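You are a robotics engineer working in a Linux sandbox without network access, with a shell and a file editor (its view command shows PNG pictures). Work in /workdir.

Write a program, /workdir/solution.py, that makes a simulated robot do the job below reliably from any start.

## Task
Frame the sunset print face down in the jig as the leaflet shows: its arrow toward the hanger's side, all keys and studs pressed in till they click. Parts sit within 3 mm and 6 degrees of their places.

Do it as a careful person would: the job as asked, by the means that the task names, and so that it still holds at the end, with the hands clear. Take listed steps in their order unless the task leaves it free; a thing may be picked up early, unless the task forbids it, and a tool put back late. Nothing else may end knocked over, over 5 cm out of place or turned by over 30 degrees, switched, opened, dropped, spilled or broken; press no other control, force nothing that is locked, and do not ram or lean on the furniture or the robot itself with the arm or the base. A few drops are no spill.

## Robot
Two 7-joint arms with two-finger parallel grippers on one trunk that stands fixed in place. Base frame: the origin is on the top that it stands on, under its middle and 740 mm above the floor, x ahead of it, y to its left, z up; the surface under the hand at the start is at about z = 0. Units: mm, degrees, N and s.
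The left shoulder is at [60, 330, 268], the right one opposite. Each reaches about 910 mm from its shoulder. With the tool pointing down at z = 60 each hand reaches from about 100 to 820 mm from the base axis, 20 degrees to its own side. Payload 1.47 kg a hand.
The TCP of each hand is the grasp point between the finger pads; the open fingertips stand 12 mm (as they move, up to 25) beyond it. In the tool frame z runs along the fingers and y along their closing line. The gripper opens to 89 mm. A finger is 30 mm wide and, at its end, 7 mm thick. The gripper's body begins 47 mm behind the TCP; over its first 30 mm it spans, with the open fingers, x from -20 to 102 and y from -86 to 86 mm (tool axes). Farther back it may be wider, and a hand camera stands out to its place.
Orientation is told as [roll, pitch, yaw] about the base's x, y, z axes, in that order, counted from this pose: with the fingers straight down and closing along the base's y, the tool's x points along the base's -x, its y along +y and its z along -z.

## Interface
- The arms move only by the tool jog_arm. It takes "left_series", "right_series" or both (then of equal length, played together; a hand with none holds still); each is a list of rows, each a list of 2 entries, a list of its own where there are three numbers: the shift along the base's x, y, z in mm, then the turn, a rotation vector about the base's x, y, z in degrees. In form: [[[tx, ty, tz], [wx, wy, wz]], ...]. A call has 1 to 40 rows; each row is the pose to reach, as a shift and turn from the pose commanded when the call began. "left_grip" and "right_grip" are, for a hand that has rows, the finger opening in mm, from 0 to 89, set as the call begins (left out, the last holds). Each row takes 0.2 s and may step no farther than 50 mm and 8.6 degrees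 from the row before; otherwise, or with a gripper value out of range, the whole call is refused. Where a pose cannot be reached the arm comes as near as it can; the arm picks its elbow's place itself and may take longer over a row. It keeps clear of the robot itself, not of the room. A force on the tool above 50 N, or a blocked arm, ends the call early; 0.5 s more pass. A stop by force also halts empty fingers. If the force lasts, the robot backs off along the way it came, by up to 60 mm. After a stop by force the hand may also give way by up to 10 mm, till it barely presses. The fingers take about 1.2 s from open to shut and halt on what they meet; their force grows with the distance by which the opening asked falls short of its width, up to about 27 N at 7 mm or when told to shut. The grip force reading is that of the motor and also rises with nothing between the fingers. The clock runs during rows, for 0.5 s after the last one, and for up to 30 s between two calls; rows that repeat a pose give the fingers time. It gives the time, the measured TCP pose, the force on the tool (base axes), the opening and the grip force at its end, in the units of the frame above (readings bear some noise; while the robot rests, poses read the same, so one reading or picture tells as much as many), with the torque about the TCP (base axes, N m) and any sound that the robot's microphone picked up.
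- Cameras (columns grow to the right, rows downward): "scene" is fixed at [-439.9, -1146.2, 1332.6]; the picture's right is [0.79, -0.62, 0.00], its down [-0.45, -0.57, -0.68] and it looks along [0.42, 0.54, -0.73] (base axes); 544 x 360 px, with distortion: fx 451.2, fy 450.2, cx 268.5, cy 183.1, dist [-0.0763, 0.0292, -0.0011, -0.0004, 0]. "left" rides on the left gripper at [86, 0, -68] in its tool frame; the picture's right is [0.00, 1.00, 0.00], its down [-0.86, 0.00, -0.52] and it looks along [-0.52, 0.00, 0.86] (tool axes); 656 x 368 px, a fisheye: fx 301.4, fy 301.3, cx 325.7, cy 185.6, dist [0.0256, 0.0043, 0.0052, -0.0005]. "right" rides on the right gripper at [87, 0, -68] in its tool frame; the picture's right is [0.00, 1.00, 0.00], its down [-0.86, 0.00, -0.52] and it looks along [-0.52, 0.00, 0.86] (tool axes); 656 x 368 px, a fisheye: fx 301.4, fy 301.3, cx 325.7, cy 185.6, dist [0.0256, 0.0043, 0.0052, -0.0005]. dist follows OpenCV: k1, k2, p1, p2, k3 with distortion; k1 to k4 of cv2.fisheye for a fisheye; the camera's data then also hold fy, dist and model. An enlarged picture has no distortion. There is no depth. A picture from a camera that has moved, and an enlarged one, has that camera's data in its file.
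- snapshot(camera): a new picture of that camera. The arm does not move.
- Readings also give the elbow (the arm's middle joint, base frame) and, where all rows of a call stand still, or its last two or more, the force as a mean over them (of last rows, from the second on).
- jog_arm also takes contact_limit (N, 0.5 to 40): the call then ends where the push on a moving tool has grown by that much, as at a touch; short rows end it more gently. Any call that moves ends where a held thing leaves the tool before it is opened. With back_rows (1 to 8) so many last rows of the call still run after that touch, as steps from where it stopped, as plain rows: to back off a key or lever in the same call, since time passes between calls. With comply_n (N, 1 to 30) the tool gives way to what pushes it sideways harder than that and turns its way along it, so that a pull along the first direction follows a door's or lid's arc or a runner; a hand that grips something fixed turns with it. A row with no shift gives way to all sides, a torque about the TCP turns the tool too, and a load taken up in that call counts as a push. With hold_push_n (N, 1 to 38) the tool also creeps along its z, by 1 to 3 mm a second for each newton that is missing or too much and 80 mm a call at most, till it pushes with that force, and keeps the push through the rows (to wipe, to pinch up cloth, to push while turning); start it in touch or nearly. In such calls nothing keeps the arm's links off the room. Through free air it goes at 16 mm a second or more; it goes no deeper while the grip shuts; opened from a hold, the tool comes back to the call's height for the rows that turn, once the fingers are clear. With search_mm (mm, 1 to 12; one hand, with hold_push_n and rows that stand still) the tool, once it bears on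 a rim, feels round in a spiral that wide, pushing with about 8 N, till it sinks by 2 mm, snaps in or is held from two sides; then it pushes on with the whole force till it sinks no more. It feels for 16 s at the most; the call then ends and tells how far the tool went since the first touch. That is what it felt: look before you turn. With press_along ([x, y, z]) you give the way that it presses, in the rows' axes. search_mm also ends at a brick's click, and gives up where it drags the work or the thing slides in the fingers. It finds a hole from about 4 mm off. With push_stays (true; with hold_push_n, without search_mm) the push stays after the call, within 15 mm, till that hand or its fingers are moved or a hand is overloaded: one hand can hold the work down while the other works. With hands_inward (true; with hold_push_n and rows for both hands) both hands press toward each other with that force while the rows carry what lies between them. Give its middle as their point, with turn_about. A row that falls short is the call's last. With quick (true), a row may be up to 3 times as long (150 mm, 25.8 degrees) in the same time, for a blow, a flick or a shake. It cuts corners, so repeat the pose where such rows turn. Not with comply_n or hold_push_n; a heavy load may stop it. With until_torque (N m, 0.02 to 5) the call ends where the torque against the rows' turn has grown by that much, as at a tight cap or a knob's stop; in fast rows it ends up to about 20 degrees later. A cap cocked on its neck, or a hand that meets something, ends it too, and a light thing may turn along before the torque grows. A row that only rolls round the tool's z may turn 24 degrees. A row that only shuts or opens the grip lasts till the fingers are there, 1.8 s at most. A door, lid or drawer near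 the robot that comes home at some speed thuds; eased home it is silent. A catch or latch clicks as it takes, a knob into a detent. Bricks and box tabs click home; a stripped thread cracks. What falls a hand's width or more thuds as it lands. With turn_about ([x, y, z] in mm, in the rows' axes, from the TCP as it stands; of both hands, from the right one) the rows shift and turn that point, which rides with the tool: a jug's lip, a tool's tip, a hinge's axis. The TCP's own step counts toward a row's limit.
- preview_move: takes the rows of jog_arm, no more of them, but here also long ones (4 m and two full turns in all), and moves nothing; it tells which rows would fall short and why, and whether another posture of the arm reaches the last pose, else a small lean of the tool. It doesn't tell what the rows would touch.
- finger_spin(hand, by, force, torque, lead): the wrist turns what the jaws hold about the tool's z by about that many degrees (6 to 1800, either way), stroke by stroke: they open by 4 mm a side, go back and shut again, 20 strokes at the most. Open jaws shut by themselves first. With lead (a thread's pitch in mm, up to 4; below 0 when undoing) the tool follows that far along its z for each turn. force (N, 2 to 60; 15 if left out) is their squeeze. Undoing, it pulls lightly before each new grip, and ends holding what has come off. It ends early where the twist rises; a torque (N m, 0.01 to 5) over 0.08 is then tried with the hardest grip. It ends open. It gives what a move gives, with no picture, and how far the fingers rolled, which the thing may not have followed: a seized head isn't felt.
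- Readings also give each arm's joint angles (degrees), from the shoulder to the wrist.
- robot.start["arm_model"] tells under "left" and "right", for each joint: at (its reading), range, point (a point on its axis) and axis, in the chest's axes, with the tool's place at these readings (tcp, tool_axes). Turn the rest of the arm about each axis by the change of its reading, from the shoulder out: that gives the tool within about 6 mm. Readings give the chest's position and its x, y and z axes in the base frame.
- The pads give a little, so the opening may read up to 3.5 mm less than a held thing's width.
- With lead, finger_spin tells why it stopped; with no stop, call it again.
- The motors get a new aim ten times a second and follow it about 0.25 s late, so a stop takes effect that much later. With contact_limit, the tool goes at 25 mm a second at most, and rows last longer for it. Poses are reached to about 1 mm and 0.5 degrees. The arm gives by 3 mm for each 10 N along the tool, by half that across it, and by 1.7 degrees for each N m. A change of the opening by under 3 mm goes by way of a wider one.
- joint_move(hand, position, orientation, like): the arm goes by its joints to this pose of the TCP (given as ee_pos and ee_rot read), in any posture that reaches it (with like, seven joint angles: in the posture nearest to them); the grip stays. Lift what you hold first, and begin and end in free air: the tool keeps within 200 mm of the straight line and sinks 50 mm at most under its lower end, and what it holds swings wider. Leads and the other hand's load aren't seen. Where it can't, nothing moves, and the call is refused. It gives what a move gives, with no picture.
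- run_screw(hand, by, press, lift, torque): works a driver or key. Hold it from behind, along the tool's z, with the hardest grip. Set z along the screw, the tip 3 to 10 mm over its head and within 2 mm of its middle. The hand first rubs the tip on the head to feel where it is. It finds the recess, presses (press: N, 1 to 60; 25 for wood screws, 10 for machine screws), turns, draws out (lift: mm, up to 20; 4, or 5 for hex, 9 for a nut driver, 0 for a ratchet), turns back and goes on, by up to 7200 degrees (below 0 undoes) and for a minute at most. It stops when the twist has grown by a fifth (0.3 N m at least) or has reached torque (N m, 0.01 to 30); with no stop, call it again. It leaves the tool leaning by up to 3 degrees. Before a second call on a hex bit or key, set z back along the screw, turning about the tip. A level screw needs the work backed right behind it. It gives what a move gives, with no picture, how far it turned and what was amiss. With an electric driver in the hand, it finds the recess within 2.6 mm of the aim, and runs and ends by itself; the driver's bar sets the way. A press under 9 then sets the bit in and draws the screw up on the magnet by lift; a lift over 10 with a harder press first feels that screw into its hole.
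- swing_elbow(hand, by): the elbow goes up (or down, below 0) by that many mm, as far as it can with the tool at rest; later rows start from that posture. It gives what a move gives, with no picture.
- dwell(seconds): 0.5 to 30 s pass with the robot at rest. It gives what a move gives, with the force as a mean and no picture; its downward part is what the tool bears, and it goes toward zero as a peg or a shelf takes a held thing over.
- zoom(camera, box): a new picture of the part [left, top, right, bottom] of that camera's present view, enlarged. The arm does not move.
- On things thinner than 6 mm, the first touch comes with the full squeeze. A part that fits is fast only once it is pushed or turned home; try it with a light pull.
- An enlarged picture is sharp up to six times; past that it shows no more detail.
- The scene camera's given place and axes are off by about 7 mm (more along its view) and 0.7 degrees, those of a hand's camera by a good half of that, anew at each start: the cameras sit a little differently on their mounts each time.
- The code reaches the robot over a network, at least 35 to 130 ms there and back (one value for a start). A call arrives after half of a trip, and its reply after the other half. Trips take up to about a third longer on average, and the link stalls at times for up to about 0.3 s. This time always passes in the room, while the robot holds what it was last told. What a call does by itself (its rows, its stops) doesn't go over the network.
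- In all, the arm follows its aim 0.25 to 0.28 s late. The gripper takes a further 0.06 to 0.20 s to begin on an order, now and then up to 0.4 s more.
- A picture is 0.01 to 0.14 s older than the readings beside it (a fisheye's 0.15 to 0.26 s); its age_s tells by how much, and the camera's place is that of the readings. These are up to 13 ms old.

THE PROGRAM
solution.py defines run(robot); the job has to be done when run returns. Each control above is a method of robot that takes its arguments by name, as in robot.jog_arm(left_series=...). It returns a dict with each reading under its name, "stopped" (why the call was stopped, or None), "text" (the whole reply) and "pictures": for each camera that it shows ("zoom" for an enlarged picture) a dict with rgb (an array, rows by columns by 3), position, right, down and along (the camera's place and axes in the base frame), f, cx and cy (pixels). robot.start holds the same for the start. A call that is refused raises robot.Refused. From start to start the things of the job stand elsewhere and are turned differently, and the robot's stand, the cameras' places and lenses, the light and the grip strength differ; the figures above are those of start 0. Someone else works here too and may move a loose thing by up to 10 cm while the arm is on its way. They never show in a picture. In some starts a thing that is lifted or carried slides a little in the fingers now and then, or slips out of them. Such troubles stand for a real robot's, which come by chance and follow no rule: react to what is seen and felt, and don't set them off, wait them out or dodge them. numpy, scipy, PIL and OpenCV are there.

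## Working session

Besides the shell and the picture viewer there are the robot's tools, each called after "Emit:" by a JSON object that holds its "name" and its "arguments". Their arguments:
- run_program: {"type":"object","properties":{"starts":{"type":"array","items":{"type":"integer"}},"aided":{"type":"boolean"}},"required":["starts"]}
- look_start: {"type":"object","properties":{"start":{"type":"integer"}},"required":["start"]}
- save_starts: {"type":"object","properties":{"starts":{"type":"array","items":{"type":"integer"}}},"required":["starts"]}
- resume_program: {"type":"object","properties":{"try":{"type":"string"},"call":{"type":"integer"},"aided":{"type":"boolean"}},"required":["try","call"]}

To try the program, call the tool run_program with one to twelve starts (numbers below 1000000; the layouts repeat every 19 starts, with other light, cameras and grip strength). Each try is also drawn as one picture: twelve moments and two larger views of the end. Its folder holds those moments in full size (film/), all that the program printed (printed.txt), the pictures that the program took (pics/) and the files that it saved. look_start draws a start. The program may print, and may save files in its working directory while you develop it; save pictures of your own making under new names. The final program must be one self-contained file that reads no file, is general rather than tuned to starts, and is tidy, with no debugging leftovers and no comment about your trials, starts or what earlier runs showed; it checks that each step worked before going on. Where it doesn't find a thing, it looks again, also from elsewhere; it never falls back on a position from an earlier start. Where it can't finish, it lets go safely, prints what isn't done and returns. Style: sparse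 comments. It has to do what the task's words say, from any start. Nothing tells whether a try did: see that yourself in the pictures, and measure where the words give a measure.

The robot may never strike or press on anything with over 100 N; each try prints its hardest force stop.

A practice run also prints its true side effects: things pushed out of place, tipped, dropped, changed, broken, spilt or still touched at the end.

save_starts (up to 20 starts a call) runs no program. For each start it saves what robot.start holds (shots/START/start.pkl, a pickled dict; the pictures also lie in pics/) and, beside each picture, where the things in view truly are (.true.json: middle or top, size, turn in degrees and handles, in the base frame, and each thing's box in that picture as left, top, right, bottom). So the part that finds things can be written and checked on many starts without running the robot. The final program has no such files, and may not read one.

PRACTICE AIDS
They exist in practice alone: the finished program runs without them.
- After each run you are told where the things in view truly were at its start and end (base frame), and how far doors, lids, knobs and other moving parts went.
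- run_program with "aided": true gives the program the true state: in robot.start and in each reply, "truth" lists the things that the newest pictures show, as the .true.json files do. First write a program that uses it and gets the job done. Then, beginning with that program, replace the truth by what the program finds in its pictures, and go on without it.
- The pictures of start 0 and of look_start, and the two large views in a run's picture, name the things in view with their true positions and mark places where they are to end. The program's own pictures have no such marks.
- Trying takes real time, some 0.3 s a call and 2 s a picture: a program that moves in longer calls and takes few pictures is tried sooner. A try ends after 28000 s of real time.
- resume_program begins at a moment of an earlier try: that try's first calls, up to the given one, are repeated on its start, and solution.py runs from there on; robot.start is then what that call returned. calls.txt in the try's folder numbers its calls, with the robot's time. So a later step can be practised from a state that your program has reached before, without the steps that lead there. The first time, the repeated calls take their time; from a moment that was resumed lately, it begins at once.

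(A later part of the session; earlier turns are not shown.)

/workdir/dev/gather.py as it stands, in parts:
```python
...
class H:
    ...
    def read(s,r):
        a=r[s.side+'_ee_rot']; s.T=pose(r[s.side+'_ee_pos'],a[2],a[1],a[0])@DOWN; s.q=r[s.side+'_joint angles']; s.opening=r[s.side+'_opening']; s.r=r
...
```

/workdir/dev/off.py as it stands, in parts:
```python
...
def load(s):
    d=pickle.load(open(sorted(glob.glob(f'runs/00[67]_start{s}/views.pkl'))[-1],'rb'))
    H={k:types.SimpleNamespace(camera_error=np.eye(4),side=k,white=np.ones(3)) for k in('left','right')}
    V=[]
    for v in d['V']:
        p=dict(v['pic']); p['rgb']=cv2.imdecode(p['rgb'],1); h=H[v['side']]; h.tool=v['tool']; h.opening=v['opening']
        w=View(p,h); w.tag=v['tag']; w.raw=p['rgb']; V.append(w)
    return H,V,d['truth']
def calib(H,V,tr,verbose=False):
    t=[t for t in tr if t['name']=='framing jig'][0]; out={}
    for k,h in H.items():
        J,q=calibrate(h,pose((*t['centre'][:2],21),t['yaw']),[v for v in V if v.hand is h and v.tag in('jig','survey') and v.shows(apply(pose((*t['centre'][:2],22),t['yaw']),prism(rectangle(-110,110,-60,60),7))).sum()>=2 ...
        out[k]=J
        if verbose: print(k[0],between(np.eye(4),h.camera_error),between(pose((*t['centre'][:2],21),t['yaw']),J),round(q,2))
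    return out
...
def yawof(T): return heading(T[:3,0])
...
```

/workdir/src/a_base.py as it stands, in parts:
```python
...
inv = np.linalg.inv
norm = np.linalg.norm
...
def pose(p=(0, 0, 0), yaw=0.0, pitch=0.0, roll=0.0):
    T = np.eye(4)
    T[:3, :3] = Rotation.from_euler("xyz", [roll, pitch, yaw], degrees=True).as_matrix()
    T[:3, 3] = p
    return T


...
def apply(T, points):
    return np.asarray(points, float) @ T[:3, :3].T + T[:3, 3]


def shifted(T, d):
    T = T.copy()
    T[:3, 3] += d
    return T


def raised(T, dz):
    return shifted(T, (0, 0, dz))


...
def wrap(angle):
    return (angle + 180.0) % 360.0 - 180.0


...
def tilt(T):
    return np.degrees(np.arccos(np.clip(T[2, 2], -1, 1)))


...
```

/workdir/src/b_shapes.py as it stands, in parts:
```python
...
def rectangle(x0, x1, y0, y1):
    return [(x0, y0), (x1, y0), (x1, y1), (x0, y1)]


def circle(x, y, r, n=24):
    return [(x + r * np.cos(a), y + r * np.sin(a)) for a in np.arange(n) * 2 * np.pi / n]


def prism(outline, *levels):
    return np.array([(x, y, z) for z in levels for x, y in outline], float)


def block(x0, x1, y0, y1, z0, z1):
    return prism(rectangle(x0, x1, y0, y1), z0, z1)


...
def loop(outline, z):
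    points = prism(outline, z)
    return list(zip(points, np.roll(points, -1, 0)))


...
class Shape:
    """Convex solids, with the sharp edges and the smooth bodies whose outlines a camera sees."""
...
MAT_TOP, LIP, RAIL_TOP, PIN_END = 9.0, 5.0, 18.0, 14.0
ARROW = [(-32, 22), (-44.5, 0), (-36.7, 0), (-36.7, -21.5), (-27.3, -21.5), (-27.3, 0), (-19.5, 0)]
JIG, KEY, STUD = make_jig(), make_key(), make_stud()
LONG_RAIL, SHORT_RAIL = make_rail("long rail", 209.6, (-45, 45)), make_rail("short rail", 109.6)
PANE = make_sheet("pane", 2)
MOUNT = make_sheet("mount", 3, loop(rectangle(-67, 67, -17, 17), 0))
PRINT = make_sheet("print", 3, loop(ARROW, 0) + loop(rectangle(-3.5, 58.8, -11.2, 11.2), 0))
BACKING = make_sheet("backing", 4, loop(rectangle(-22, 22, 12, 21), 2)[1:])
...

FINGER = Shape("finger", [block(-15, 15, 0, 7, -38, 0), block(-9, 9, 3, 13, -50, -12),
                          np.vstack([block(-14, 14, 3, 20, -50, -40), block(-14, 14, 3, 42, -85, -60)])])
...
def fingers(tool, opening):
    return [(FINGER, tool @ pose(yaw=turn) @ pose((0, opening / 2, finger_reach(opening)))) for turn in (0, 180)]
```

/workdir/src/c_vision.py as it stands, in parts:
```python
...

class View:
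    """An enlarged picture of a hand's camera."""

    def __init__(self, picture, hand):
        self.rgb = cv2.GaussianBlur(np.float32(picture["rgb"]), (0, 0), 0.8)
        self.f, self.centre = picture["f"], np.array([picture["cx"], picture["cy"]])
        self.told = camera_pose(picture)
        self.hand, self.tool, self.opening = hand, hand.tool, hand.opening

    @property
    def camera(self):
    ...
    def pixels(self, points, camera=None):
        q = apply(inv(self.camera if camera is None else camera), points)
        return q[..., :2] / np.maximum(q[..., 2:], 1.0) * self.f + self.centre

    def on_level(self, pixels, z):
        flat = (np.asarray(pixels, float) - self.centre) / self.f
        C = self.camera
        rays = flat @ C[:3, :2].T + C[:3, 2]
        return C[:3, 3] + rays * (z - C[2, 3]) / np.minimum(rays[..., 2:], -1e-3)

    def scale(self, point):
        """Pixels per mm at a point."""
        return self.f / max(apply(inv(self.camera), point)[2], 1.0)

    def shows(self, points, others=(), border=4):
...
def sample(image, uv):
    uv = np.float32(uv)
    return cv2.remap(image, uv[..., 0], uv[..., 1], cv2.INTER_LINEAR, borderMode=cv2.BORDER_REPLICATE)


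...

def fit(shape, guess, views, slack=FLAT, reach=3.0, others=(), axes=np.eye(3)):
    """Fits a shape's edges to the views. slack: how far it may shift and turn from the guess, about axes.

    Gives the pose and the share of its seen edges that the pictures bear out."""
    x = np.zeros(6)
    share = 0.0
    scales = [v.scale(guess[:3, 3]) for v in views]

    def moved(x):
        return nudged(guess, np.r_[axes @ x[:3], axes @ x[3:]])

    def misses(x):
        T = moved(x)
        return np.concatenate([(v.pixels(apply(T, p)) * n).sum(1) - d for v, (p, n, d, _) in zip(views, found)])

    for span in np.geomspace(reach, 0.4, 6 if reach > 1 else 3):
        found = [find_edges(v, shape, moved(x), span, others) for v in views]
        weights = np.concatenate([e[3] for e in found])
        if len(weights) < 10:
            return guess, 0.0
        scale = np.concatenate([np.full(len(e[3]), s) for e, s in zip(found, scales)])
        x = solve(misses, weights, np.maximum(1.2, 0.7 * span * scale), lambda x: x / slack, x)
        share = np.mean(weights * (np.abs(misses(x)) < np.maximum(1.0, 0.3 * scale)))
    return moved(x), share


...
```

View /tmp/a.png

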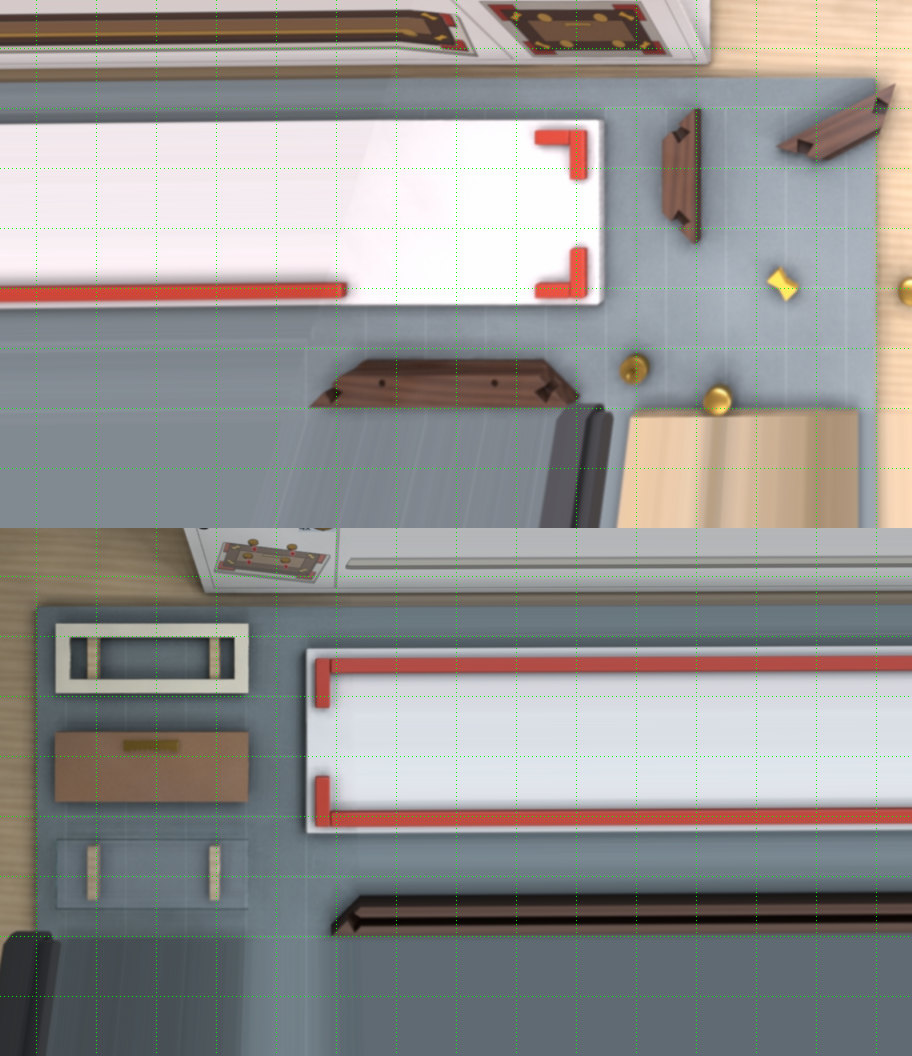

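```bash
cd /workdir; python3 - <<'EOF'
s=open('src/b_shapes.py').read()
s=s.replace('''FINGER = Shape(''','''RESTS = [pose((x, 250, MAT_TOP + 8), -90) for x in (-132, -44, 44, 132)]
MAT = Shape("mat", [block(-175, 175, -350, 350, 0, MAT_TOP)]
            + [apply(rest, block(x - 4, x + 4, -22, 22, -8, 0)) for rest in RESTS for x in (-49, 49)],
            loop(rectangle(-175, 175, -350, 350), MAT_TOP), spacing=10.0)
RACK_HOLES = (-80, -26.7, 26.7, 80)
RACK = Shape("rack", [block(-14, 14, -94, 94, -14, 0)], loop(rectangle(-14, 14, -94, 94), 0)
             + [edge for y in RACK_HOLES for edge in loop(circle(0, y, 3.2, 16), 0)])
LEAFLET = Shape("leaflet", [np.vstack([block(184, 370, -215, 215, 0, 8), block(325, 370, -215, 215, 270, 280)])])

FINGER = Shape(''')
open('src/b_shapes.py','w').write(s)
s=open('src/c_vision.py').read()
s=s.replace('''        self.hand, self.tool, self.opening = hand, hand.tool, hand.opening
''','''        self.hand, self.tool, self.opening = hand, hand.tool, hand.opening
        self.tint = -np.diff(np.log(cv2.GaussianBlur(self.rgb, (0, 0), 1.0) + 4), axis=2)
''')
s=s.replace('''    def scale(self, point):''','''    def mask(self, colour):
        red, yellow = np.moveaxis(self.tint - self.hand.grey, 2, 0)
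        return np.float32(COLOURS[colour](red, yellow))

    def scale(self, point):''')
s=s.replace('''class View:''','''# Tests on log(R/G) and log(G/B), both counted from the mat's.
COLOURS = {
    "mat": lambda r, y: (abs(r) < 0.04) & (abs(y) < 0.05),
    "white": lambda r, y: (abs(r - 0.08) < 0.045) & (abs(y - 0.02) < 0.05),
    "cream": lambda r, y: (abs(r - 0.11) < 0.045) & (abs(y - 0.13) < 0.055),
    "walnut": lambda r, y: (r > 0.16) & (r < 0.55) & (r - y > 0.03),
    "board": lambda r, y: (abs(r - 0.32) < 0.07) & (abs(r - y - 0.07) < 0.05),
    "brass": lambda r, y: (y - r > 0.19) & (y > 0.3) & (r > 0.04) & (r < 0.6),
    "red": lambda r, y: (r > 0.5) & (r - y > 0.36),
}


class View:''')
open('src/c_vision.py','w').write(s)
EOF
cat > src/d_find.py <<'EOF'
# ---------------------------------------------------------------- finding things

def patch(colour, z, *outlines):
    """Points on a shape that have a colour."""
    points = []
    for outline in map(np.float32, outlines):
        low, high = outline.min(0), outline.max(0)
        step = max(2.0, np.sqrt(np.prod(high - low) / 1500))
        points += [(x, y, z) for x in np.arange(low[0], high[0], step) for y in np.arange(low[1], high[1], step)
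                   if cv2.pointPolygonTest(outline, (float(x), float(y)), True) > 1]
    return colour, np.array(points, float)


def mirrored(*outlines):
    return [np.array(o) * (x, y) for o in outlines for x in (1, -1) for y in (1, -1)]


PATCHES = {
    MAT: [patch("mat", MAT_TOP, rectangle(-175, 175, -350, 350))],
    JIG: [patch("red", 7, *mirrored(rectangle(105.5, 117.5, 27.5, 67.5), rectangle(77.5, 105.5, 55.5, 67.5)))],
    LONG_RAIL: [patch("walnut", 9, [(-105, -13), (105, -13), (79, 13), (-79, 13)])],
    SHORT_RAIL: [patch("walnut", 9, [(-55, -13), (55, -13), (29, 13), (-29, 13)])],
    MOUNT: [patch("cream", 0, *mirrored(rectangle(0, 78, 17, 28), rectangle(67, 78, 0, 17)))],
    PRINT: [patch("white", 0, rectangle(-78, -46, -28, 28), rectangle(60, 78, -28, 28),
                  rectangle(-20, 60, 12, 28), rectangle(-20, 60, -28, -12)), patch("red", 0, ARROW)],
    BACKING: [patch("board", 0, rectangle(-78, 78, -28, 9), rectangle(-78, -25, 9, 28), rectangle(25, 78, 9, 28)),
              patch("brass", 2, rectangle(-22, 22, 12, 21))],
    PANE: [],
}
CHART = np.dstack(np.meshgrid(np.arange(-40, 700, 2.0), np.arange(-580, 700, 2.0), indexing="ij"))


def learn_grey(hand, views):
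    """Takes the bluest large surface ahead of the robot, the mat, as this camera's grey."""
    points = prism(CHART[110:270:3, 120:460:3].reshape(-1, 2), MAT_TOP)
    tints = np.vstack([sample(v.tint, v.pixels(points)[None])[0][v.shows(points)] for v in views])
    warmth = tints.sum(1)
    hand.grey = np.median(tints[warmth < np.percentile(warmth, 8) + 0.05], axis=0)


def chart(views, image_of, z):
    """The views' images as seen from above on the level z, and where they are known."""
    points = np.dstack([CHART, np.full(CHART.shape[:2], z)])
    total, count = np.zeros((2, *CHART.shape[:2]), np.float32)
    for view in views:
        seen = view.shows(points[::3, ::3].reshape(-1, 3)).reshape(points[::3, ::3].shape[:2])
        seen = cv2.resize(np.float32(seen), total.shape[::-1]) > 0.99
        total += seen * sample(image_of(view), view.pixels(points))
        count += seen
    return total / np.maximum(count, 1), count > 0


def stamp(points, yaw, half):
    image = np.zeros((2 * half + 1,) * 2, np.float32)
    cells = np.round(apply(pose(yaw=yaw), points)[:, :2] / 2).astype(int) + half
    image[cells[:, 0], cells[:, 1]] = 1
    return image


def best_spots(scores, yaws, count):
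    top, which = np.max(scores, axis=0), np.argmax(scores, axis=0)
    spots = []
    for _ in range(count):
        i, j = np.unravel_index(top.argmax(), top.shape)
        if top[i, j] > 0.15:
            spots.append((CHART[i, j], yaws[which[i, j]]))
        cv2.circle(top, (int(j), int(i)), 10, -1, -1)
    return spots


def colour_spots(shape, views, z, count):
    """Places and headings at which the colours look most like the shape."""
    charts = [chart(views, lambda v, c=colour: v.mask(c), z)[0] for colour, _ in PATCHES[shape]]
    half, yaws = int(shape.radius / 2) + 8, np.arange(0, 360, 4.0)
    fill = np.ones((9, 9) if shape is MAT else (2, 2))
    scores = []
    for yaw in yaws:
        score = 0
        for colours, (_, points) in zip(charts, PATCHES[shape]):
            inside = cv2.morphologyEx(stamp(points, yaw, half), cv2.MORPH_CLOSE, fill)
            ring = cv2.dilate(inside, np.ones((13, 13))) - cv2.dilate(inside, np.ones((7, 7)))
            kernel = (inside / inside.sum() - 0.6 * ring / ring.sum()) / len(charts)
            score = score + cv2.filter2D(colours, -1, kernel, borderType=cv2.BORDER_CONSTANT)
        scores.append(score)
    return best_spots(scores, yaws, count)


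def coloured(shape, T, views, others=()):
    """The share of the shape's seen surface that has its colour."""
    shares = [1.0]
    for colour, points in PATCHES[shape]:
        points = apply(T, points[::3])
        hits = np.concatenate([sample(v.mask(colour), v.pixels(points)[None])[0][v.shows(points, others)] for v in views])
        shares.append(hits.mean() if len(hits) > 5 else 0.0)
    return min(shares)


def silhouette(view, things, corner, size, zoom=1.0):
    image = np.zeros(size, np.uint8)
    for shape, T in things:
        for solid in shape.solids:
            uv = np.clip((view.pixels(apply(T, solid.corners)) - corner) * zoom, -3000, 3000)
            cv2.fillConvexPoly(image, cv2.convexHull(np.int32(uv * 16)), 1, shift=4)
    return image > 0


class Glint:
    """The brass that one view shows round a point."""

    def __init__(self, view, point, others=()):
        self.view = view
        self.zoom = 2.5 / view.scale(point)
        self.corner = view.pixels(point) - 60 / self.zoom
        uv = np.dstack(np.meshgrid(np.arange(120), np.arange(120))) / self.zoom + self.corner
        hidden = self.drawn([*fingers(view.tool, view.opening), *others])
        self.open = ~hidden & ((uv > 0) & (uv < np.array(view.rgb.shape[1::-1]) - 1)).all(2)
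        brass = cv2.morphologyEx(np.uint8(sample(view.mask("brass"), uv) > 0.5), cv2.MORPH_OPEN, np.ones((2, 2)))
        blobs = cv2.findContours(brass, cv2.RETR_EXTERNAL, cv2.CHAIN_APPROX_SIMPLE)[0]
        blobs = [b for b in blobs if cv2.pointPolygonTest(b, (60, 60), True) > -20]
        self.brass = (cv2.drawContours(brass * 0, blobs, -1, 1, -1) > 0) & self.open

    def drawn(self, things):
        return silhouette(self.view, things, self.corner, (120, 120), self.zoom)

    def overlap(self, shape, T):
        drawn = self.drawn([(shape, T)]) & self.open
        return (drawn & self.brass).sum() / max((drawn | self.brass).sum(), 1)

    def offset(self, shape, T):
        """Pixels from the shape's silhouette to the brass."""
        drawn = self.drawn([(shape, T)]) & self.open
        if not drawn.any() or not self.brass.any():
            return np.zeros(2)
        return (np.argwhere(self.brass).mean(0) - np.argwhere(drawn).mean(0))[::-1] / self.zoom

    def centred(self, shape, T):
        uv = self.view.pixels(T[:3, 3]) + self.offset(shape, T)
        return shifted(T, self.view.on_level(uv, T[2, 3]) - T[:3, 3])


def brass_spots(view):
    """Pixels in the middle of brass blobs of about a key's or stud's size."""
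    brass = cv2.morphologyEx(np.uint8(view.mask("brass")), cv2.MORPH_OPEN, np.ones((3, 3)))
    spots = []
    for blob in cv2.findContours(brass, cv2.RETR_EXTERNAL, cv2.CHAIN_APPROX_NONE)[0]:
        inside = np.float32(np.argwhere(cv2.drawContours(brass * 0, [blob], -1, 1, -1))[:, ::-1])
        area = len(inside) / view.scale(view.on_level(inside.mean(0), 15)) ** 2
        if blob.min() < 2 or (blob.max((0, 1)) > np.array(brass.shape[::-1]) - 3).any():
            continue
        if 120 < area < 680:
            spots.append(inside.mean(0))
        elif 680 <= area < 1300:
            side = (inside - inside.mean(0)) @ np.linalg.eigh(np.cov(inside.T))[1][:, 1] > 0
            spots += [inside[side].mean(0), inside[~side].mean(0)]
    return spots


RESTING = ([(KEY, pose(yaw=a, pitch=p, roll=r)) for a in range(0, 180, 15) for p, r in ((0, 0), (0, 90), (90, 0))]
           + [(STUD, pose()), (STUD, pose(pitch=180))] + [(STUD, pose(yaw=a, pitch=90)) for a in range(0, 360, 20)])
LEANING = ([(KEY, pose(yaw=a, pitch=p, roll=r)) for a in range(0, 180, 20) for p in (-40, -20, 0, 20, 40)
            for r in range(-80, 100, 20)]
           + [(STUD, pose(yaw=a, pitch=p)) for a in range(0, 360, 24) for p in (25, 50, 70, 115, 145)])


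def resting_on(shape, T, z):
    return raised(T, z - apply(T, shape.corners)[:, 2].min())


def fit_brass(shape, guess, glints, slack, others=(), reach=1.5):
    """Fits a key or stud; the score counts both its edges and its silhouette."""
    T, share = fit(shape, guess, [g.view for g in glints], slack, reach, others)
    overlap = np.mean([g.overlap(shape, T) for g in glints])
    return 0.5 * share + 0.5 * np.clip((overlap - 0.65) / 0.28, -1, 1), shape, T


def identify_brass(view, uv, views, ground, others=()):
    """Score, shape and pose of the key or stud at a pixel. ground gives the height of what lies under a point."""
    floor = ground(view.on_level(uv, 15))
    floor = ground(view.on_level(uv, floor + 9))
    point = view.on_level(uv, floor + 9)
    floors = {ground(point + (x, y, 0)) for x in (-14, 0, 14) for y in (-14, 0, 14)}
    views = [view] + [v for v in views if v is not view and v.shows(point + block(-9, 9, -9, 9, 0, 5), others).all()]
    glints = [Glint(v, point) for v in views[:3]]

    def best(guesses, count, slack):
        guesses = [(shape, glints[0].centred(shape, T)) for shape, T in guesses]
        guesses.sort(key=lambda g: -sum(glint.overlap(*g) for glint in glints))
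        return max((fit_brass(*g, glints, slack, others) for g in guesses[:count]), key=lambda f: f[0])

    found = best([(s, resting_on(s, shifted(T, point), z)) for s, T in RESTING for z in floors], 5, LYING)
    if found[0] < (0.85 if len(floors) > 1 else 0.6):
        leaning = best([(s, resting_on(s, shifted(T, point), min(floors))) for s, T in LEANING], 8, (5, 5, 2, 15, 15, 15))
        if leaning[0] > found[0] + 0.08:
            return leaning
    return found


EOF
sed -i 's/^FLAT = .*/LYING = (20, 20, 0.7, 0.1, 0.1, 20)/; s/slack=FLAT/slack=LYING/' src/c_vision.py
cat >> dev/off.py <<'EOF'
def full(s):
    H,V,tr=load(s); J=calib(H,V,tr); sv=[v for v in V if v.tag=='survey']
    for h in H.values(): learn_grey(h,[v for v in sv if v.hand is h])
    return H,V,tr,J,sv
EOF
cat > /tmp/t.py <<'EOF'
exec(open('/workdir/dev/off.py').read())
import time
NM={JIG:'framing jig',LONG_RAIL:'long mitred rail',SHORT_RAIL:'short mitred rail',MOUNT:'window mount',PRINT:'sunset print',BACKING:'frame backing',KEY:'butterfly key',STUD:'press stud'}
for s in map(int,sys.argv[1:]):
    H,V,tr,J,sv=full(s); t0=time.time()
    (xy,yaw),=colour_spots(MAT,sv,9,1); M,q=fit(MAT,pose((*xy,0),wrap(2*yaw)/2),sv,reach=14); 
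    K,q2=fit(RACK,M@pose((-115,-230,23)),sv,(20,20,5,.1,.1,2),reach=14)
    print('==',s,'mat',xy,yaw,M[:3,3],round(yawof(M),1),round(q,2),'rack',(inv(M)@K)[:3,3],round(q2,2),round(time.time()-t0,1))
    def ground(p):
        q=apply(inv(M),p); return 9. if abs(q[0])<175 and abs(q[1])<350 else 0.
    got=[]; t0=time.time()
    for v in sv:
        for uv in brass_spots(v):
            p=v.on_level(uv,15)
            if any(norm(v.on_level(uv,T[2,3])-T[:3,3])<12 for _,_,T in got) or not v.shows(p[None],[(LEAFLET,M)])[0] or abs(p[1])>560: continue
            f=identify_brass(v,uv,sv,ground); got.append(f); T=f[2]
            t=min(tr,key=lambda t:norm(np.array(t['centre'][:2])-T[:2,3])); d=norm(np.array(t['centre'][:2])-T[:2,3])
            ok=d<2 and t['name']==NM[f[1]] and abs(t['tilt']-tilt(T))<4
            print(f'{f[1].name} {f[0]:.2f}', 'ok' if ok else f"{T[:3,3].round()} T{tilt(T):.0f} "+(f"vs {t['name']} {d:.0f} T{t['tilt']}" if d<25 else 'unlisted'),end='; ')
    print(round(time.time()-t0,1))
EOF
export OMP_NUM_THREADS=1 OPENBLAS_NUM_THREADS=1; python3 /tmp/t.py 0 2 3 4 5 > /tmp/o1 2>&1 & python3 /tmp/t.py 6 8 9 11 12 17; wait; cat /tmp/o1
```

```text
== 6 mat [344.  98.] 0.0 [346.99 103.54  -0.24] 0.0 0.58 rack [-114.47 -230.01   23.01] 0.79 3.0
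stud 0.66 ok; key 0.81 ok; key 0.81 ok; key 0.79 ok; stud 0.66 ok; stud 0.75 [ 503. -186.   23.] T0 unlisted; stud 0.72 ok; key 0.79 ok; key -0.23 [407. 367.  16.] T0 vs frame backing 16 T0; 2.7
== 8 mat [344.  98.] 0.0 [347.21 103.62  -0.4 ] 0.0 0.67 rack [-113.5  -229.46   26.1 ] 0.78 3.2
stud 0.68 ok; stud 0.67 [283. -37.  16.] T180 unlisted; key 0.79 ok; stud 0.75 ok; key 0.82 ok; stud 0.76 ok; key 0.86 ok; key 0.81 ok; key -0.20 [409. 367.  16.] T0 vs frame backing 18 T0; 3.2
== 9 mat [318.  48.] 176.0 [316.69  57.37  -0.21] -4.5 0.25 rack [-114.93 -237.63   25.47] 0.75 2.7
key 0.92 [ 257. -300.    9.] T84 vs butterfly key 1 T90; stud 0.66 [ 336. -244.   23.] T0 vs press stud 2 T0; key 0.72 ok; stud 0.80 ok; stud 0.77 [  80. -139.   14.] T0 unlisted; stud 0.80 ok; key 0.75 ok; key 0.73 ok; key -0.14 [357. 316.  16.] T18 vs frame backing 16 T0; 4.0
== 11 mat [344.  98.] 0.0 [346.82 106.    -0.18] -0.1 0.71 rack [-114.2  -232.87   23.21] 0.8 2.4
key 0.78 ok; stud 0.87 [ 476. -214.   15.] T180 vs press stud 2 T0; key 0.72 ok; key 0.80 ok; stud 0.77 ok; stud 0.74 [123.  13.  14.] T0 unlisted; key 0.81 [ 165. -205.   13.] T87 vs butterfly key 1 T45; stud 0.67 ok; key -0.18 [409. 367.  16.] T0 vs frame backing 18 T0; 3.4
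== 12 mat [344.  -4.] 0.0 [347.73  -2.11   0.1 ] 0.1 0.57 rack [-114.78 -227.2    21.8 ] 0.7 2.5
key 0.77 ok; stud 0.68 ok; stud 0.78 ok; stud 0.80 ok; stud 0.78 [ 446. -269.   15.] T180 unlisted; key 0.80 ok; key 0.81 ok; key 0.69 ok; key -0.17 [408. 265.  19.] T16 vs frame backing 17 T0; 2.0
== 17 mat [344. 202.] 0.0 [346.84 215.69  -0.06] 0.1 1.0 rack [-114.68 -241.14   22.57] 0.7 2.5
key 0.77 ok; stud 0.70 [288.  13.  25.] T33 vs press stud 1 T0; key 0.69 ok; key 0.77 ok; stud 0.70 [143.  30.  15.] T41 vs press stud 1 T0; stud 0.50 [154. 173.  14.] T0 vs press stud 3 T0; stud 0.64 [157. -71.  14.] T0 unlisted; key 0.74 ok; key -0.05 [408. 466.  21.] T27 vs frame backing 17 T0; 4.1
== 0 mat [ 344. -132.] 0.0 [ 347.16 -130.9    -0.66] 0.1 0.62 rack [-114.62 -223.54   22.78] 0.6 3.0
key -0.07 [408. 165.  19.] T25 vs frame backing 17 T0; stud 0.66 ok; key 0.69 ok; key 0.89 ok; stud 0.76 [ 115. -180.   14.] T0 unlisted; stud 0.77 [ 138. -423.   11.] T90 vs press stud 3 T0; key 0.78 [ 175. -302.    6.] T0 vs butterfly key 5 T0; stud 0.67 [ 187. -258.   15.] T180 vs press stud 4 T0; key 0.73 ok; 2.3
== 2 mat [344.  -6.] 0.0 [346.71  -2.43  -0.84] 0.1 0.74 rack [-114.41 -226.78   23.29] 0.83 2.7
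key 0.86 ok; stud 0.83 ok; stud 0.68 [ 376. -297.   23.] T0 unlisted; key 0.81 ok; stud 0.77 ok; key 0.78 ok; key 0.77 ok; stud 0.94 [ 181. -358.   11.] T48 vs press stud 3 T0; key -0.15 [408. 265.  19.] T22 vs frame backing 17 T0; 3.8
== 3 mat [344.  98.] 0.0 [346.76 101.27  -0.26] 0.1 0.64 rack [-114.28 -227.93   22.93] 0.66 2.7
key 0.64 ok; stud 0.71 ok; stud 0.83 [ 495. -221.   23.] T0 unlisted; key 0.69 [ 100. -143.    7.] T90 vs butterfly key 1 T0; key 0.73 ok; key 0.75 ok; stud 0.68 ok; stud 0.54 ok; key -0.15 [407. 366.  18.] T14 vs frame backing 16 T0; 2.8
== 4 mat [344.  -6.] 0.0 [347.35  -2.8   -0.37] 0.0 0.77 rack [-115.39 -227.28   20.96] 0.83 2.6
stud 0.68 ok; key 0.75 ok; stud 0.81 [ 230. -365.   14.] T0 unlisted; key 0.86 ok; stud 0.64 ok; key 0.87 ok; stud 0.81 ok; key 0.80 ok; key -0.14 [409. 263.  22.] T36 vs frame backing 18 T0; 3.4
== 5 mat [344. 200.] 0.0 [346.99 215.01  -0.17] -0.3 0.78 rack [-112.63 -238.08   25.78] 0.44 2.6
key 0.67 ok; key 0.66 ok; key 0.62 ok; key 0.79 ok; stud 0.78 ok; stud 0.87 ok; stud 0.90 [146. 169.  14.] T0 unlisted; stud 0.76 ok; key -0.04 [410. 466.  19.] T14 vs frame backing 19 T0; 3.0
```

```bash
cd /workdir && ls && ls src dev runs && wc -l src/* dev/* && cat src/a_base.py src/b_shapes.py
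```

```text
dev
pics
runs
shots
solution.py
src
start0
dev:
gather.py
lib0.py
mont.py
off.py
params.py

runs:
002_start1
003_start1
004_start1
005_start1
005_start2
005_start3
006_start8
007_start0
007_start11
007_start12
007_start17
007_start2
007_start3
007_start4
007_start5
007_start6
007_start9

src:
a_base.py
b_shapes.py
c_vision.py
d_find.py
   76 src/a_base.py
  186 src/b_shapes.py
  157 src/c_vision.py
  197 src/d_find.py
   68 dev/gather.py
   55 dev/lib0.py
   10 dev/mont.py
   41 dev/off.py
   35 dev/params.py
  825 total
"""Assembles the panorama frame in its jig, in the order of the leaflet."""
import itertools

import cv2
import numpy as np
from scipy.spatial import ConvexHull
from scipy.spatial.transform import Rotation

inv = np.linalg.inv
norm = np.linalg.norm


class Trouble(Exception):
    """A step did not work."""


# ---------------------------------------------------------------- poses

def pose(p=(0, 0, 0), yaw=0.0, pitch=0.0, roll=0.0):
    T = np.eye(4)
    T[:3, :3] = Rotation.from_euler("xyz", [roll, pitch, yaw], degrees=True).as_matrix()
    T[:3, 3] = p
    return T


DOWN = pose(pitch=180)


def apply(T, points):
    return np.asarray(points, float) @ T[:3, :3].T + T[:3, 3]


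def shifted(T, d):
    T = T.copy()
    T[:3, 3] += d
    return T


def raised(T, dz):
    return shifted(T, (0, 0, dz))


def nudged(T, step):
    """T shifted by step[:3] and turned about its own origin by step[3:] (degrees)."""
    T = shifted(T, step[:3])
    T[:3, :3] = Rotation.from_rotvec(step[3:], degrees=True).as_matrix() @ T[:3, :3]
    return T


def between(A, B):
    """The step that nudges A to B."""
    turn = Rotation.from_matrix(B[:3, :3] @ A[:3, :3].T).as_rotvec(degrees=True)
    return np.r_[B[:3, 3] - A[:3, 3], turn]


def wrap(angle):
    return (angle + 180.0) % 360.0 - 180.0


def heading(v):
    return np.degrees(np.arctan2(v[1], v[0]))


def tilt(T):
    return np.degrees(np.arccos(np.clip(T[2, 2], -1, 1)))


def unit(v):
    return v / np.maximum(norm(v, axis=-1, keepdims=True), 1e-9)


def tool_angles(T):
    """Yaw, pitch and roll of a tool pose, as the robot counts them."""
    return Rotation.from_matrix((T @ DOWN)[:3, :3]).as_euler("xyz", degrees=True)[::-1]


# ---------------------------------------------------------------- shapes

def rectangle(x0, x1, y0, y1):
    return [(x0, y0), (x1, y0), (x1, y1), (x0, y1)]


def circle(x, y, r, n=24):
    return [(x + r * np.cos(a), y + r * np.sin(a)) for a in np.arange(n) * 2 * np.pi / n]


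def prism(outline, *levels):
    return np.array([(x, y, z) for z in levels for x, y in outline], float)


def block(x0, x1, y0, y1, z0, z1):
    return prism(rectangle(x0, x1, y0, y1), z0, z1)


def rounded(corners, r):
    core = corners - r * np.sign(corners - corners.mean(0))
    ball = unit(np.array([v for v in itertools.product((-2, -1, 0, 1, 2), repeat=3) if any(v)], float))
    return (core[:, None] + r * ball).reshape(-1, 3)


def loop(outline, z):
    points = prism(outline, z)
    return list(zip(points, np.roll(points, -1, 0)))


def posts(outline, z0, z1):
    return list(zip(prism(outline, z0), prism(outline, z1)))


def cage(outline, z0, z1):
    return loop(outline, z0) + loop(outline, z1) + posts(outline, z0, z1)


def along(edges, spacing):
    """Points spread along edges, with their directions."""
    points, ways = [np.zeros((0, 3))], [np.zeros((0, 3))]
    for a, b in edges:
        n = max(1, int(norm(b - a) / spacing))
        points.append(a + np.outer((np.arange(n) + 1) / (n + 1), b - a))
        ways.append(np.tile(unit(b - a), (n, 1)))
    return np.vstack(points), np.vstack(ways)


class Solid:
    """A convex body."""

    def __init__(self, points):
        hull = ConvexHull(points)
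        self.corners = points[hull.vertices]
        self.planes = np.unique(hull.equations.round(5), axis=0)
        self.middle = (points.min(0) + points.max(0)) / 2
        self.radius = norm(points - self.middle, axis=1).max()

    def gap(self, points):
        return (points @ self.planes[:, :3].T + self.planes[:, 3]).max(1)

    def hides(self, points, eye, margin):
        rays = eye - points
        near = norm(np.cross(unit(rays), self.middle - points), axis=1) < self.radius + abs(margin)
        if near.any():
            room = -(points[near] @ self.planes[:, :3].T + self.planes[:, 3] - margin)
            rate = rays[near] @ self.planes[:, :3].T + 1e-9
            enter = np.where(rate < 0, room / rate, 0).max(1)
            leave = np.where(rate > 0, room / rate, 1).min(1)
            near[near] = np.maximum(enter, 0) < np.minimum(leave, 1)
        return near


class Shape:
    """Convex solids, with the sharp edges and the smooth bodies whose outlines a camera sees."""

    def __init__(self, name, solids, edges=(), smooth=(), spacing=3.0):
        self.name, self.smooth, self.spacing = name, smooth, spacing
        self.solids = [Solid(s) for s in solids]
        self.corners = np.vstack([s.corners for s in self.solids])
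        self.radius = norm(self.corners, axis=1).max()
        self.edge_points = along(edges, spacing)

    def hides(self, points, eye, margin):
        return np.any([s.hides(points, eye, margin) for s in self.solids], axis=0)

    def gap(self, points):
        return np.min([s.gap(points) for s in self.solids], axis=0)

    def outline(self, eye):
        """The edge points that are seen from eye, with their directions."""
        points, ways = self.edge_points
        for body in self.smooth:
            ahead = unit(body.mean(0) - eye)
            across = np.linalg.svd(ahead[None])[2][1:]
            flat = (body - eye) @ across.T / ((body - eye) @ ahead)[:, None]
            rim = body[cv2.convexHull(np.float32(flat * 1e3), returnPoints=False)[:, 0]]
            more = along([e for e in zip(rim, np.roll(rim, -1, 0)) if norm(e[1] - e[0]) > 0.8], self.spacing)
            points, ways = np.vstack([points, more[0]]), np.vstack([ways, more[1]])
        seen = ~self.hides(points, eye, -0.05)
        return points[seen], ways[seen]


def make_rail(name, length, holes=()):
    """x runs along the rail, y toward its lip."""
    tip = length / 2

    def corner(across, depth):
        return tip - 15.8 - (across + depth) / 2 ** 0.5, 2.8 + (across - depth) / 2 ** 0.5

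    half = [(tip, -13), corner(-3.7, 0), corner(-7, 11.2), corner(7, 11.2), corner(3.7, 0), (tip - 25.9, 12.9)]
    top = half + [(-x, y) for x, y in half[::-1]]
    foot = [top[0], (tip - 31, 18), (31 - tip, 18), top[11]]
    solids = [prism(foot, -9, LIP - 9), prism([top[0], top[5], top[6], top[11]], -9, -3)]
    for piece in (half[:3] + [(half[2][0] - 1, -13)], half[3:] + [(half[3][0] - 1, 12.9)],
                  [(-5, -13), (half[2][0], -13), half[2], half[3], (-5, half[3][1])],
                  rectangle(-5, half[3][0], -13, 12.9)):
        solids += [prism(piece, -9, 9) * (side, 1, 1) for side in (1, -1)]
    edges = loop(top, 9) + posts([top[0], top[11]], -9, 9) + loop(foot, -9) + loop(foot, LIP - 9)[1:2]
    for x in holes:
        edges += loop(circle(x, 7, 2.9, 16), 9)
    return Shape(name, solids, edges, spacing=2.0)


def make_key():
    wing = [(0, -3.3), (11, -6.3), (11, 6.3), (0, 3.3)]
    solids = [prism(wing, -6.5, 6.5) * (side, 1, 1) for side in (1, -1)] + [block(-11, 11, -3.3, 3.3, -6.5, 6.5)]
    return Shape("key", solids, cage(wing + [(-11, 6.3), (-11, -6.3)], -6.5, 6.5), spacing=1.2)


def make_stud():
    """The origin is in the middle of the head's straight side; the pin points down."""
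    def turned(profile, n):
        return np.vstack([prism(circle(0, 0, r, n), z) for r, z in profile])

    dome = [(11 * np.cos(a) ** 0.87, 3.5 + 3 * np.sin(a) ** 0.87) for a in np.radians([0, 12, 25, 40, 55, 70, 85])]
    head, pin = [(11, -3.5)] + dome, [(2.5, -3.5), (2.5, -PIN_END)]
    return Shape("stud", [turned(head, 16), turned(pin, 8)], smooth=[turned(head, 48), turned(pin, 16)], spacing=1.2)


def make_sheet(name, thickness, marks=()):
    """The origin is in the middle of the top face; the arrow and the hanger lie toward y."""
    outline = rectangle(-78, 78, -28, 28)
    return Shape(name, [prism(outline, -thickness, 0)], loop(outline, 0) + loop(outline, -thickness) + list(marks))


def make_jig():
    """The origin is in the middle of the plate's top."""
    stops = [stop * (x, y, 1) for x in (1, -1) for y in (1, -1)
             for stop in (block(105.5, 117.3, 27.5, 67.3, 0, 6.9), block(77.5, 105.4, 55.5, 67.3, 0, 6.9))]
    bodies = [rounded(b, 1.7) for b in [block(-125, 125, -75, 75, -12, 0)] + stops]
    return Shape("jig", bodies, smooth=bodies, spacing=4.0)


MAT_TOP, LIP, RAIL_TOP, PIN_END = 9.0, 5.0, 18.0, 14.0
ARROW = [(-32, 22), (-44.5, 0), (-36.7, 0), (-36.7, -21.5), (-27.3, -21.5), (-27.3, 0), (-19.5, 0)]

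JIG, KEY, STUD = make_jig(), make_key(), make_stud()
LONG_RAIL, SHORT_RAIL = make_rail("long rail", 209.6, (-45, 45)), make_rail("short rail", 109.6)
PANE = make_sheet("pane", 2)
MOUNT = make_sheet("mount", 3, loop(rectangle(-67, 67, -17, 17), 0))
PRINT = make_sheet("print", 3, loop(ARROW, 0) + loop(rectangle(-3.5, 58.8, -11.2, 11.2), 0))
BACKING = make_sheet("backing", 4, loop(rectangle(-22, 22, 12, 21), 2)[1:])
RAILS, SHEETS = (LONG_RAIL, SHORT_RAIL), (PANE, MOUNT, PRINT, BACKING)

RESTS = [pose((x, 250, MAT_TOP + 8), -90) for x in (-132, -44, 44, 132)]
MAT = Shape("mat", [block(-175, 175, -350, 350, 0, MAT_TOP)]
            + [apply(rest, block(x - 4, x + 4, -22, 22, -8, 0)) for rest in RESTS for x in (-49, 49)],
            loop(rectangle(-175, 175, -350, 350), MAT_TOP), spacing=10.0)
RACK_HOLES = (-80, -26.7, 26.7, 80)
RACK = Shape("rack", [block(-14, 14, -94, 94, -14, 0)], loop(rectangle(-14, 14, -94, 94), 0)
             + [edge for y in RACK_HOLES for edge in loop(circle(0, y, 3.2, 16), 0)])
LEAFLET = Shape("leaflet", [np.vstack([block(184, 370, -215, 215, 0, 8), block(325, 370, -215, 215, 270, 280)])])

FINGER = Shape("finger", [block(-15, 15, 0, 7, -38, 0), block(-9, 9, 3, 13, -50, -12),
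                          np.vstack([block(-14, 14, 3, 20, -50, -40), block(-14, 14, 3, 42, -85, -60)])])


def finger_reach(opening):
    """How far the fingertips stand beyond the TCP."""
    return np.interp(opening, (0, 14, 26, 40, 56, 70, 80, 89), (24.2, 25.2, 25.2, 24.0, 21.7, 18.5, 15.4, 12.0))


def fingers(tool, opening):
    return [(FINGER, tool @ pose(yaw=turn) @ pose((0, opening / 2, finger_reach(opening)))) for turn in (0, 180)]
```

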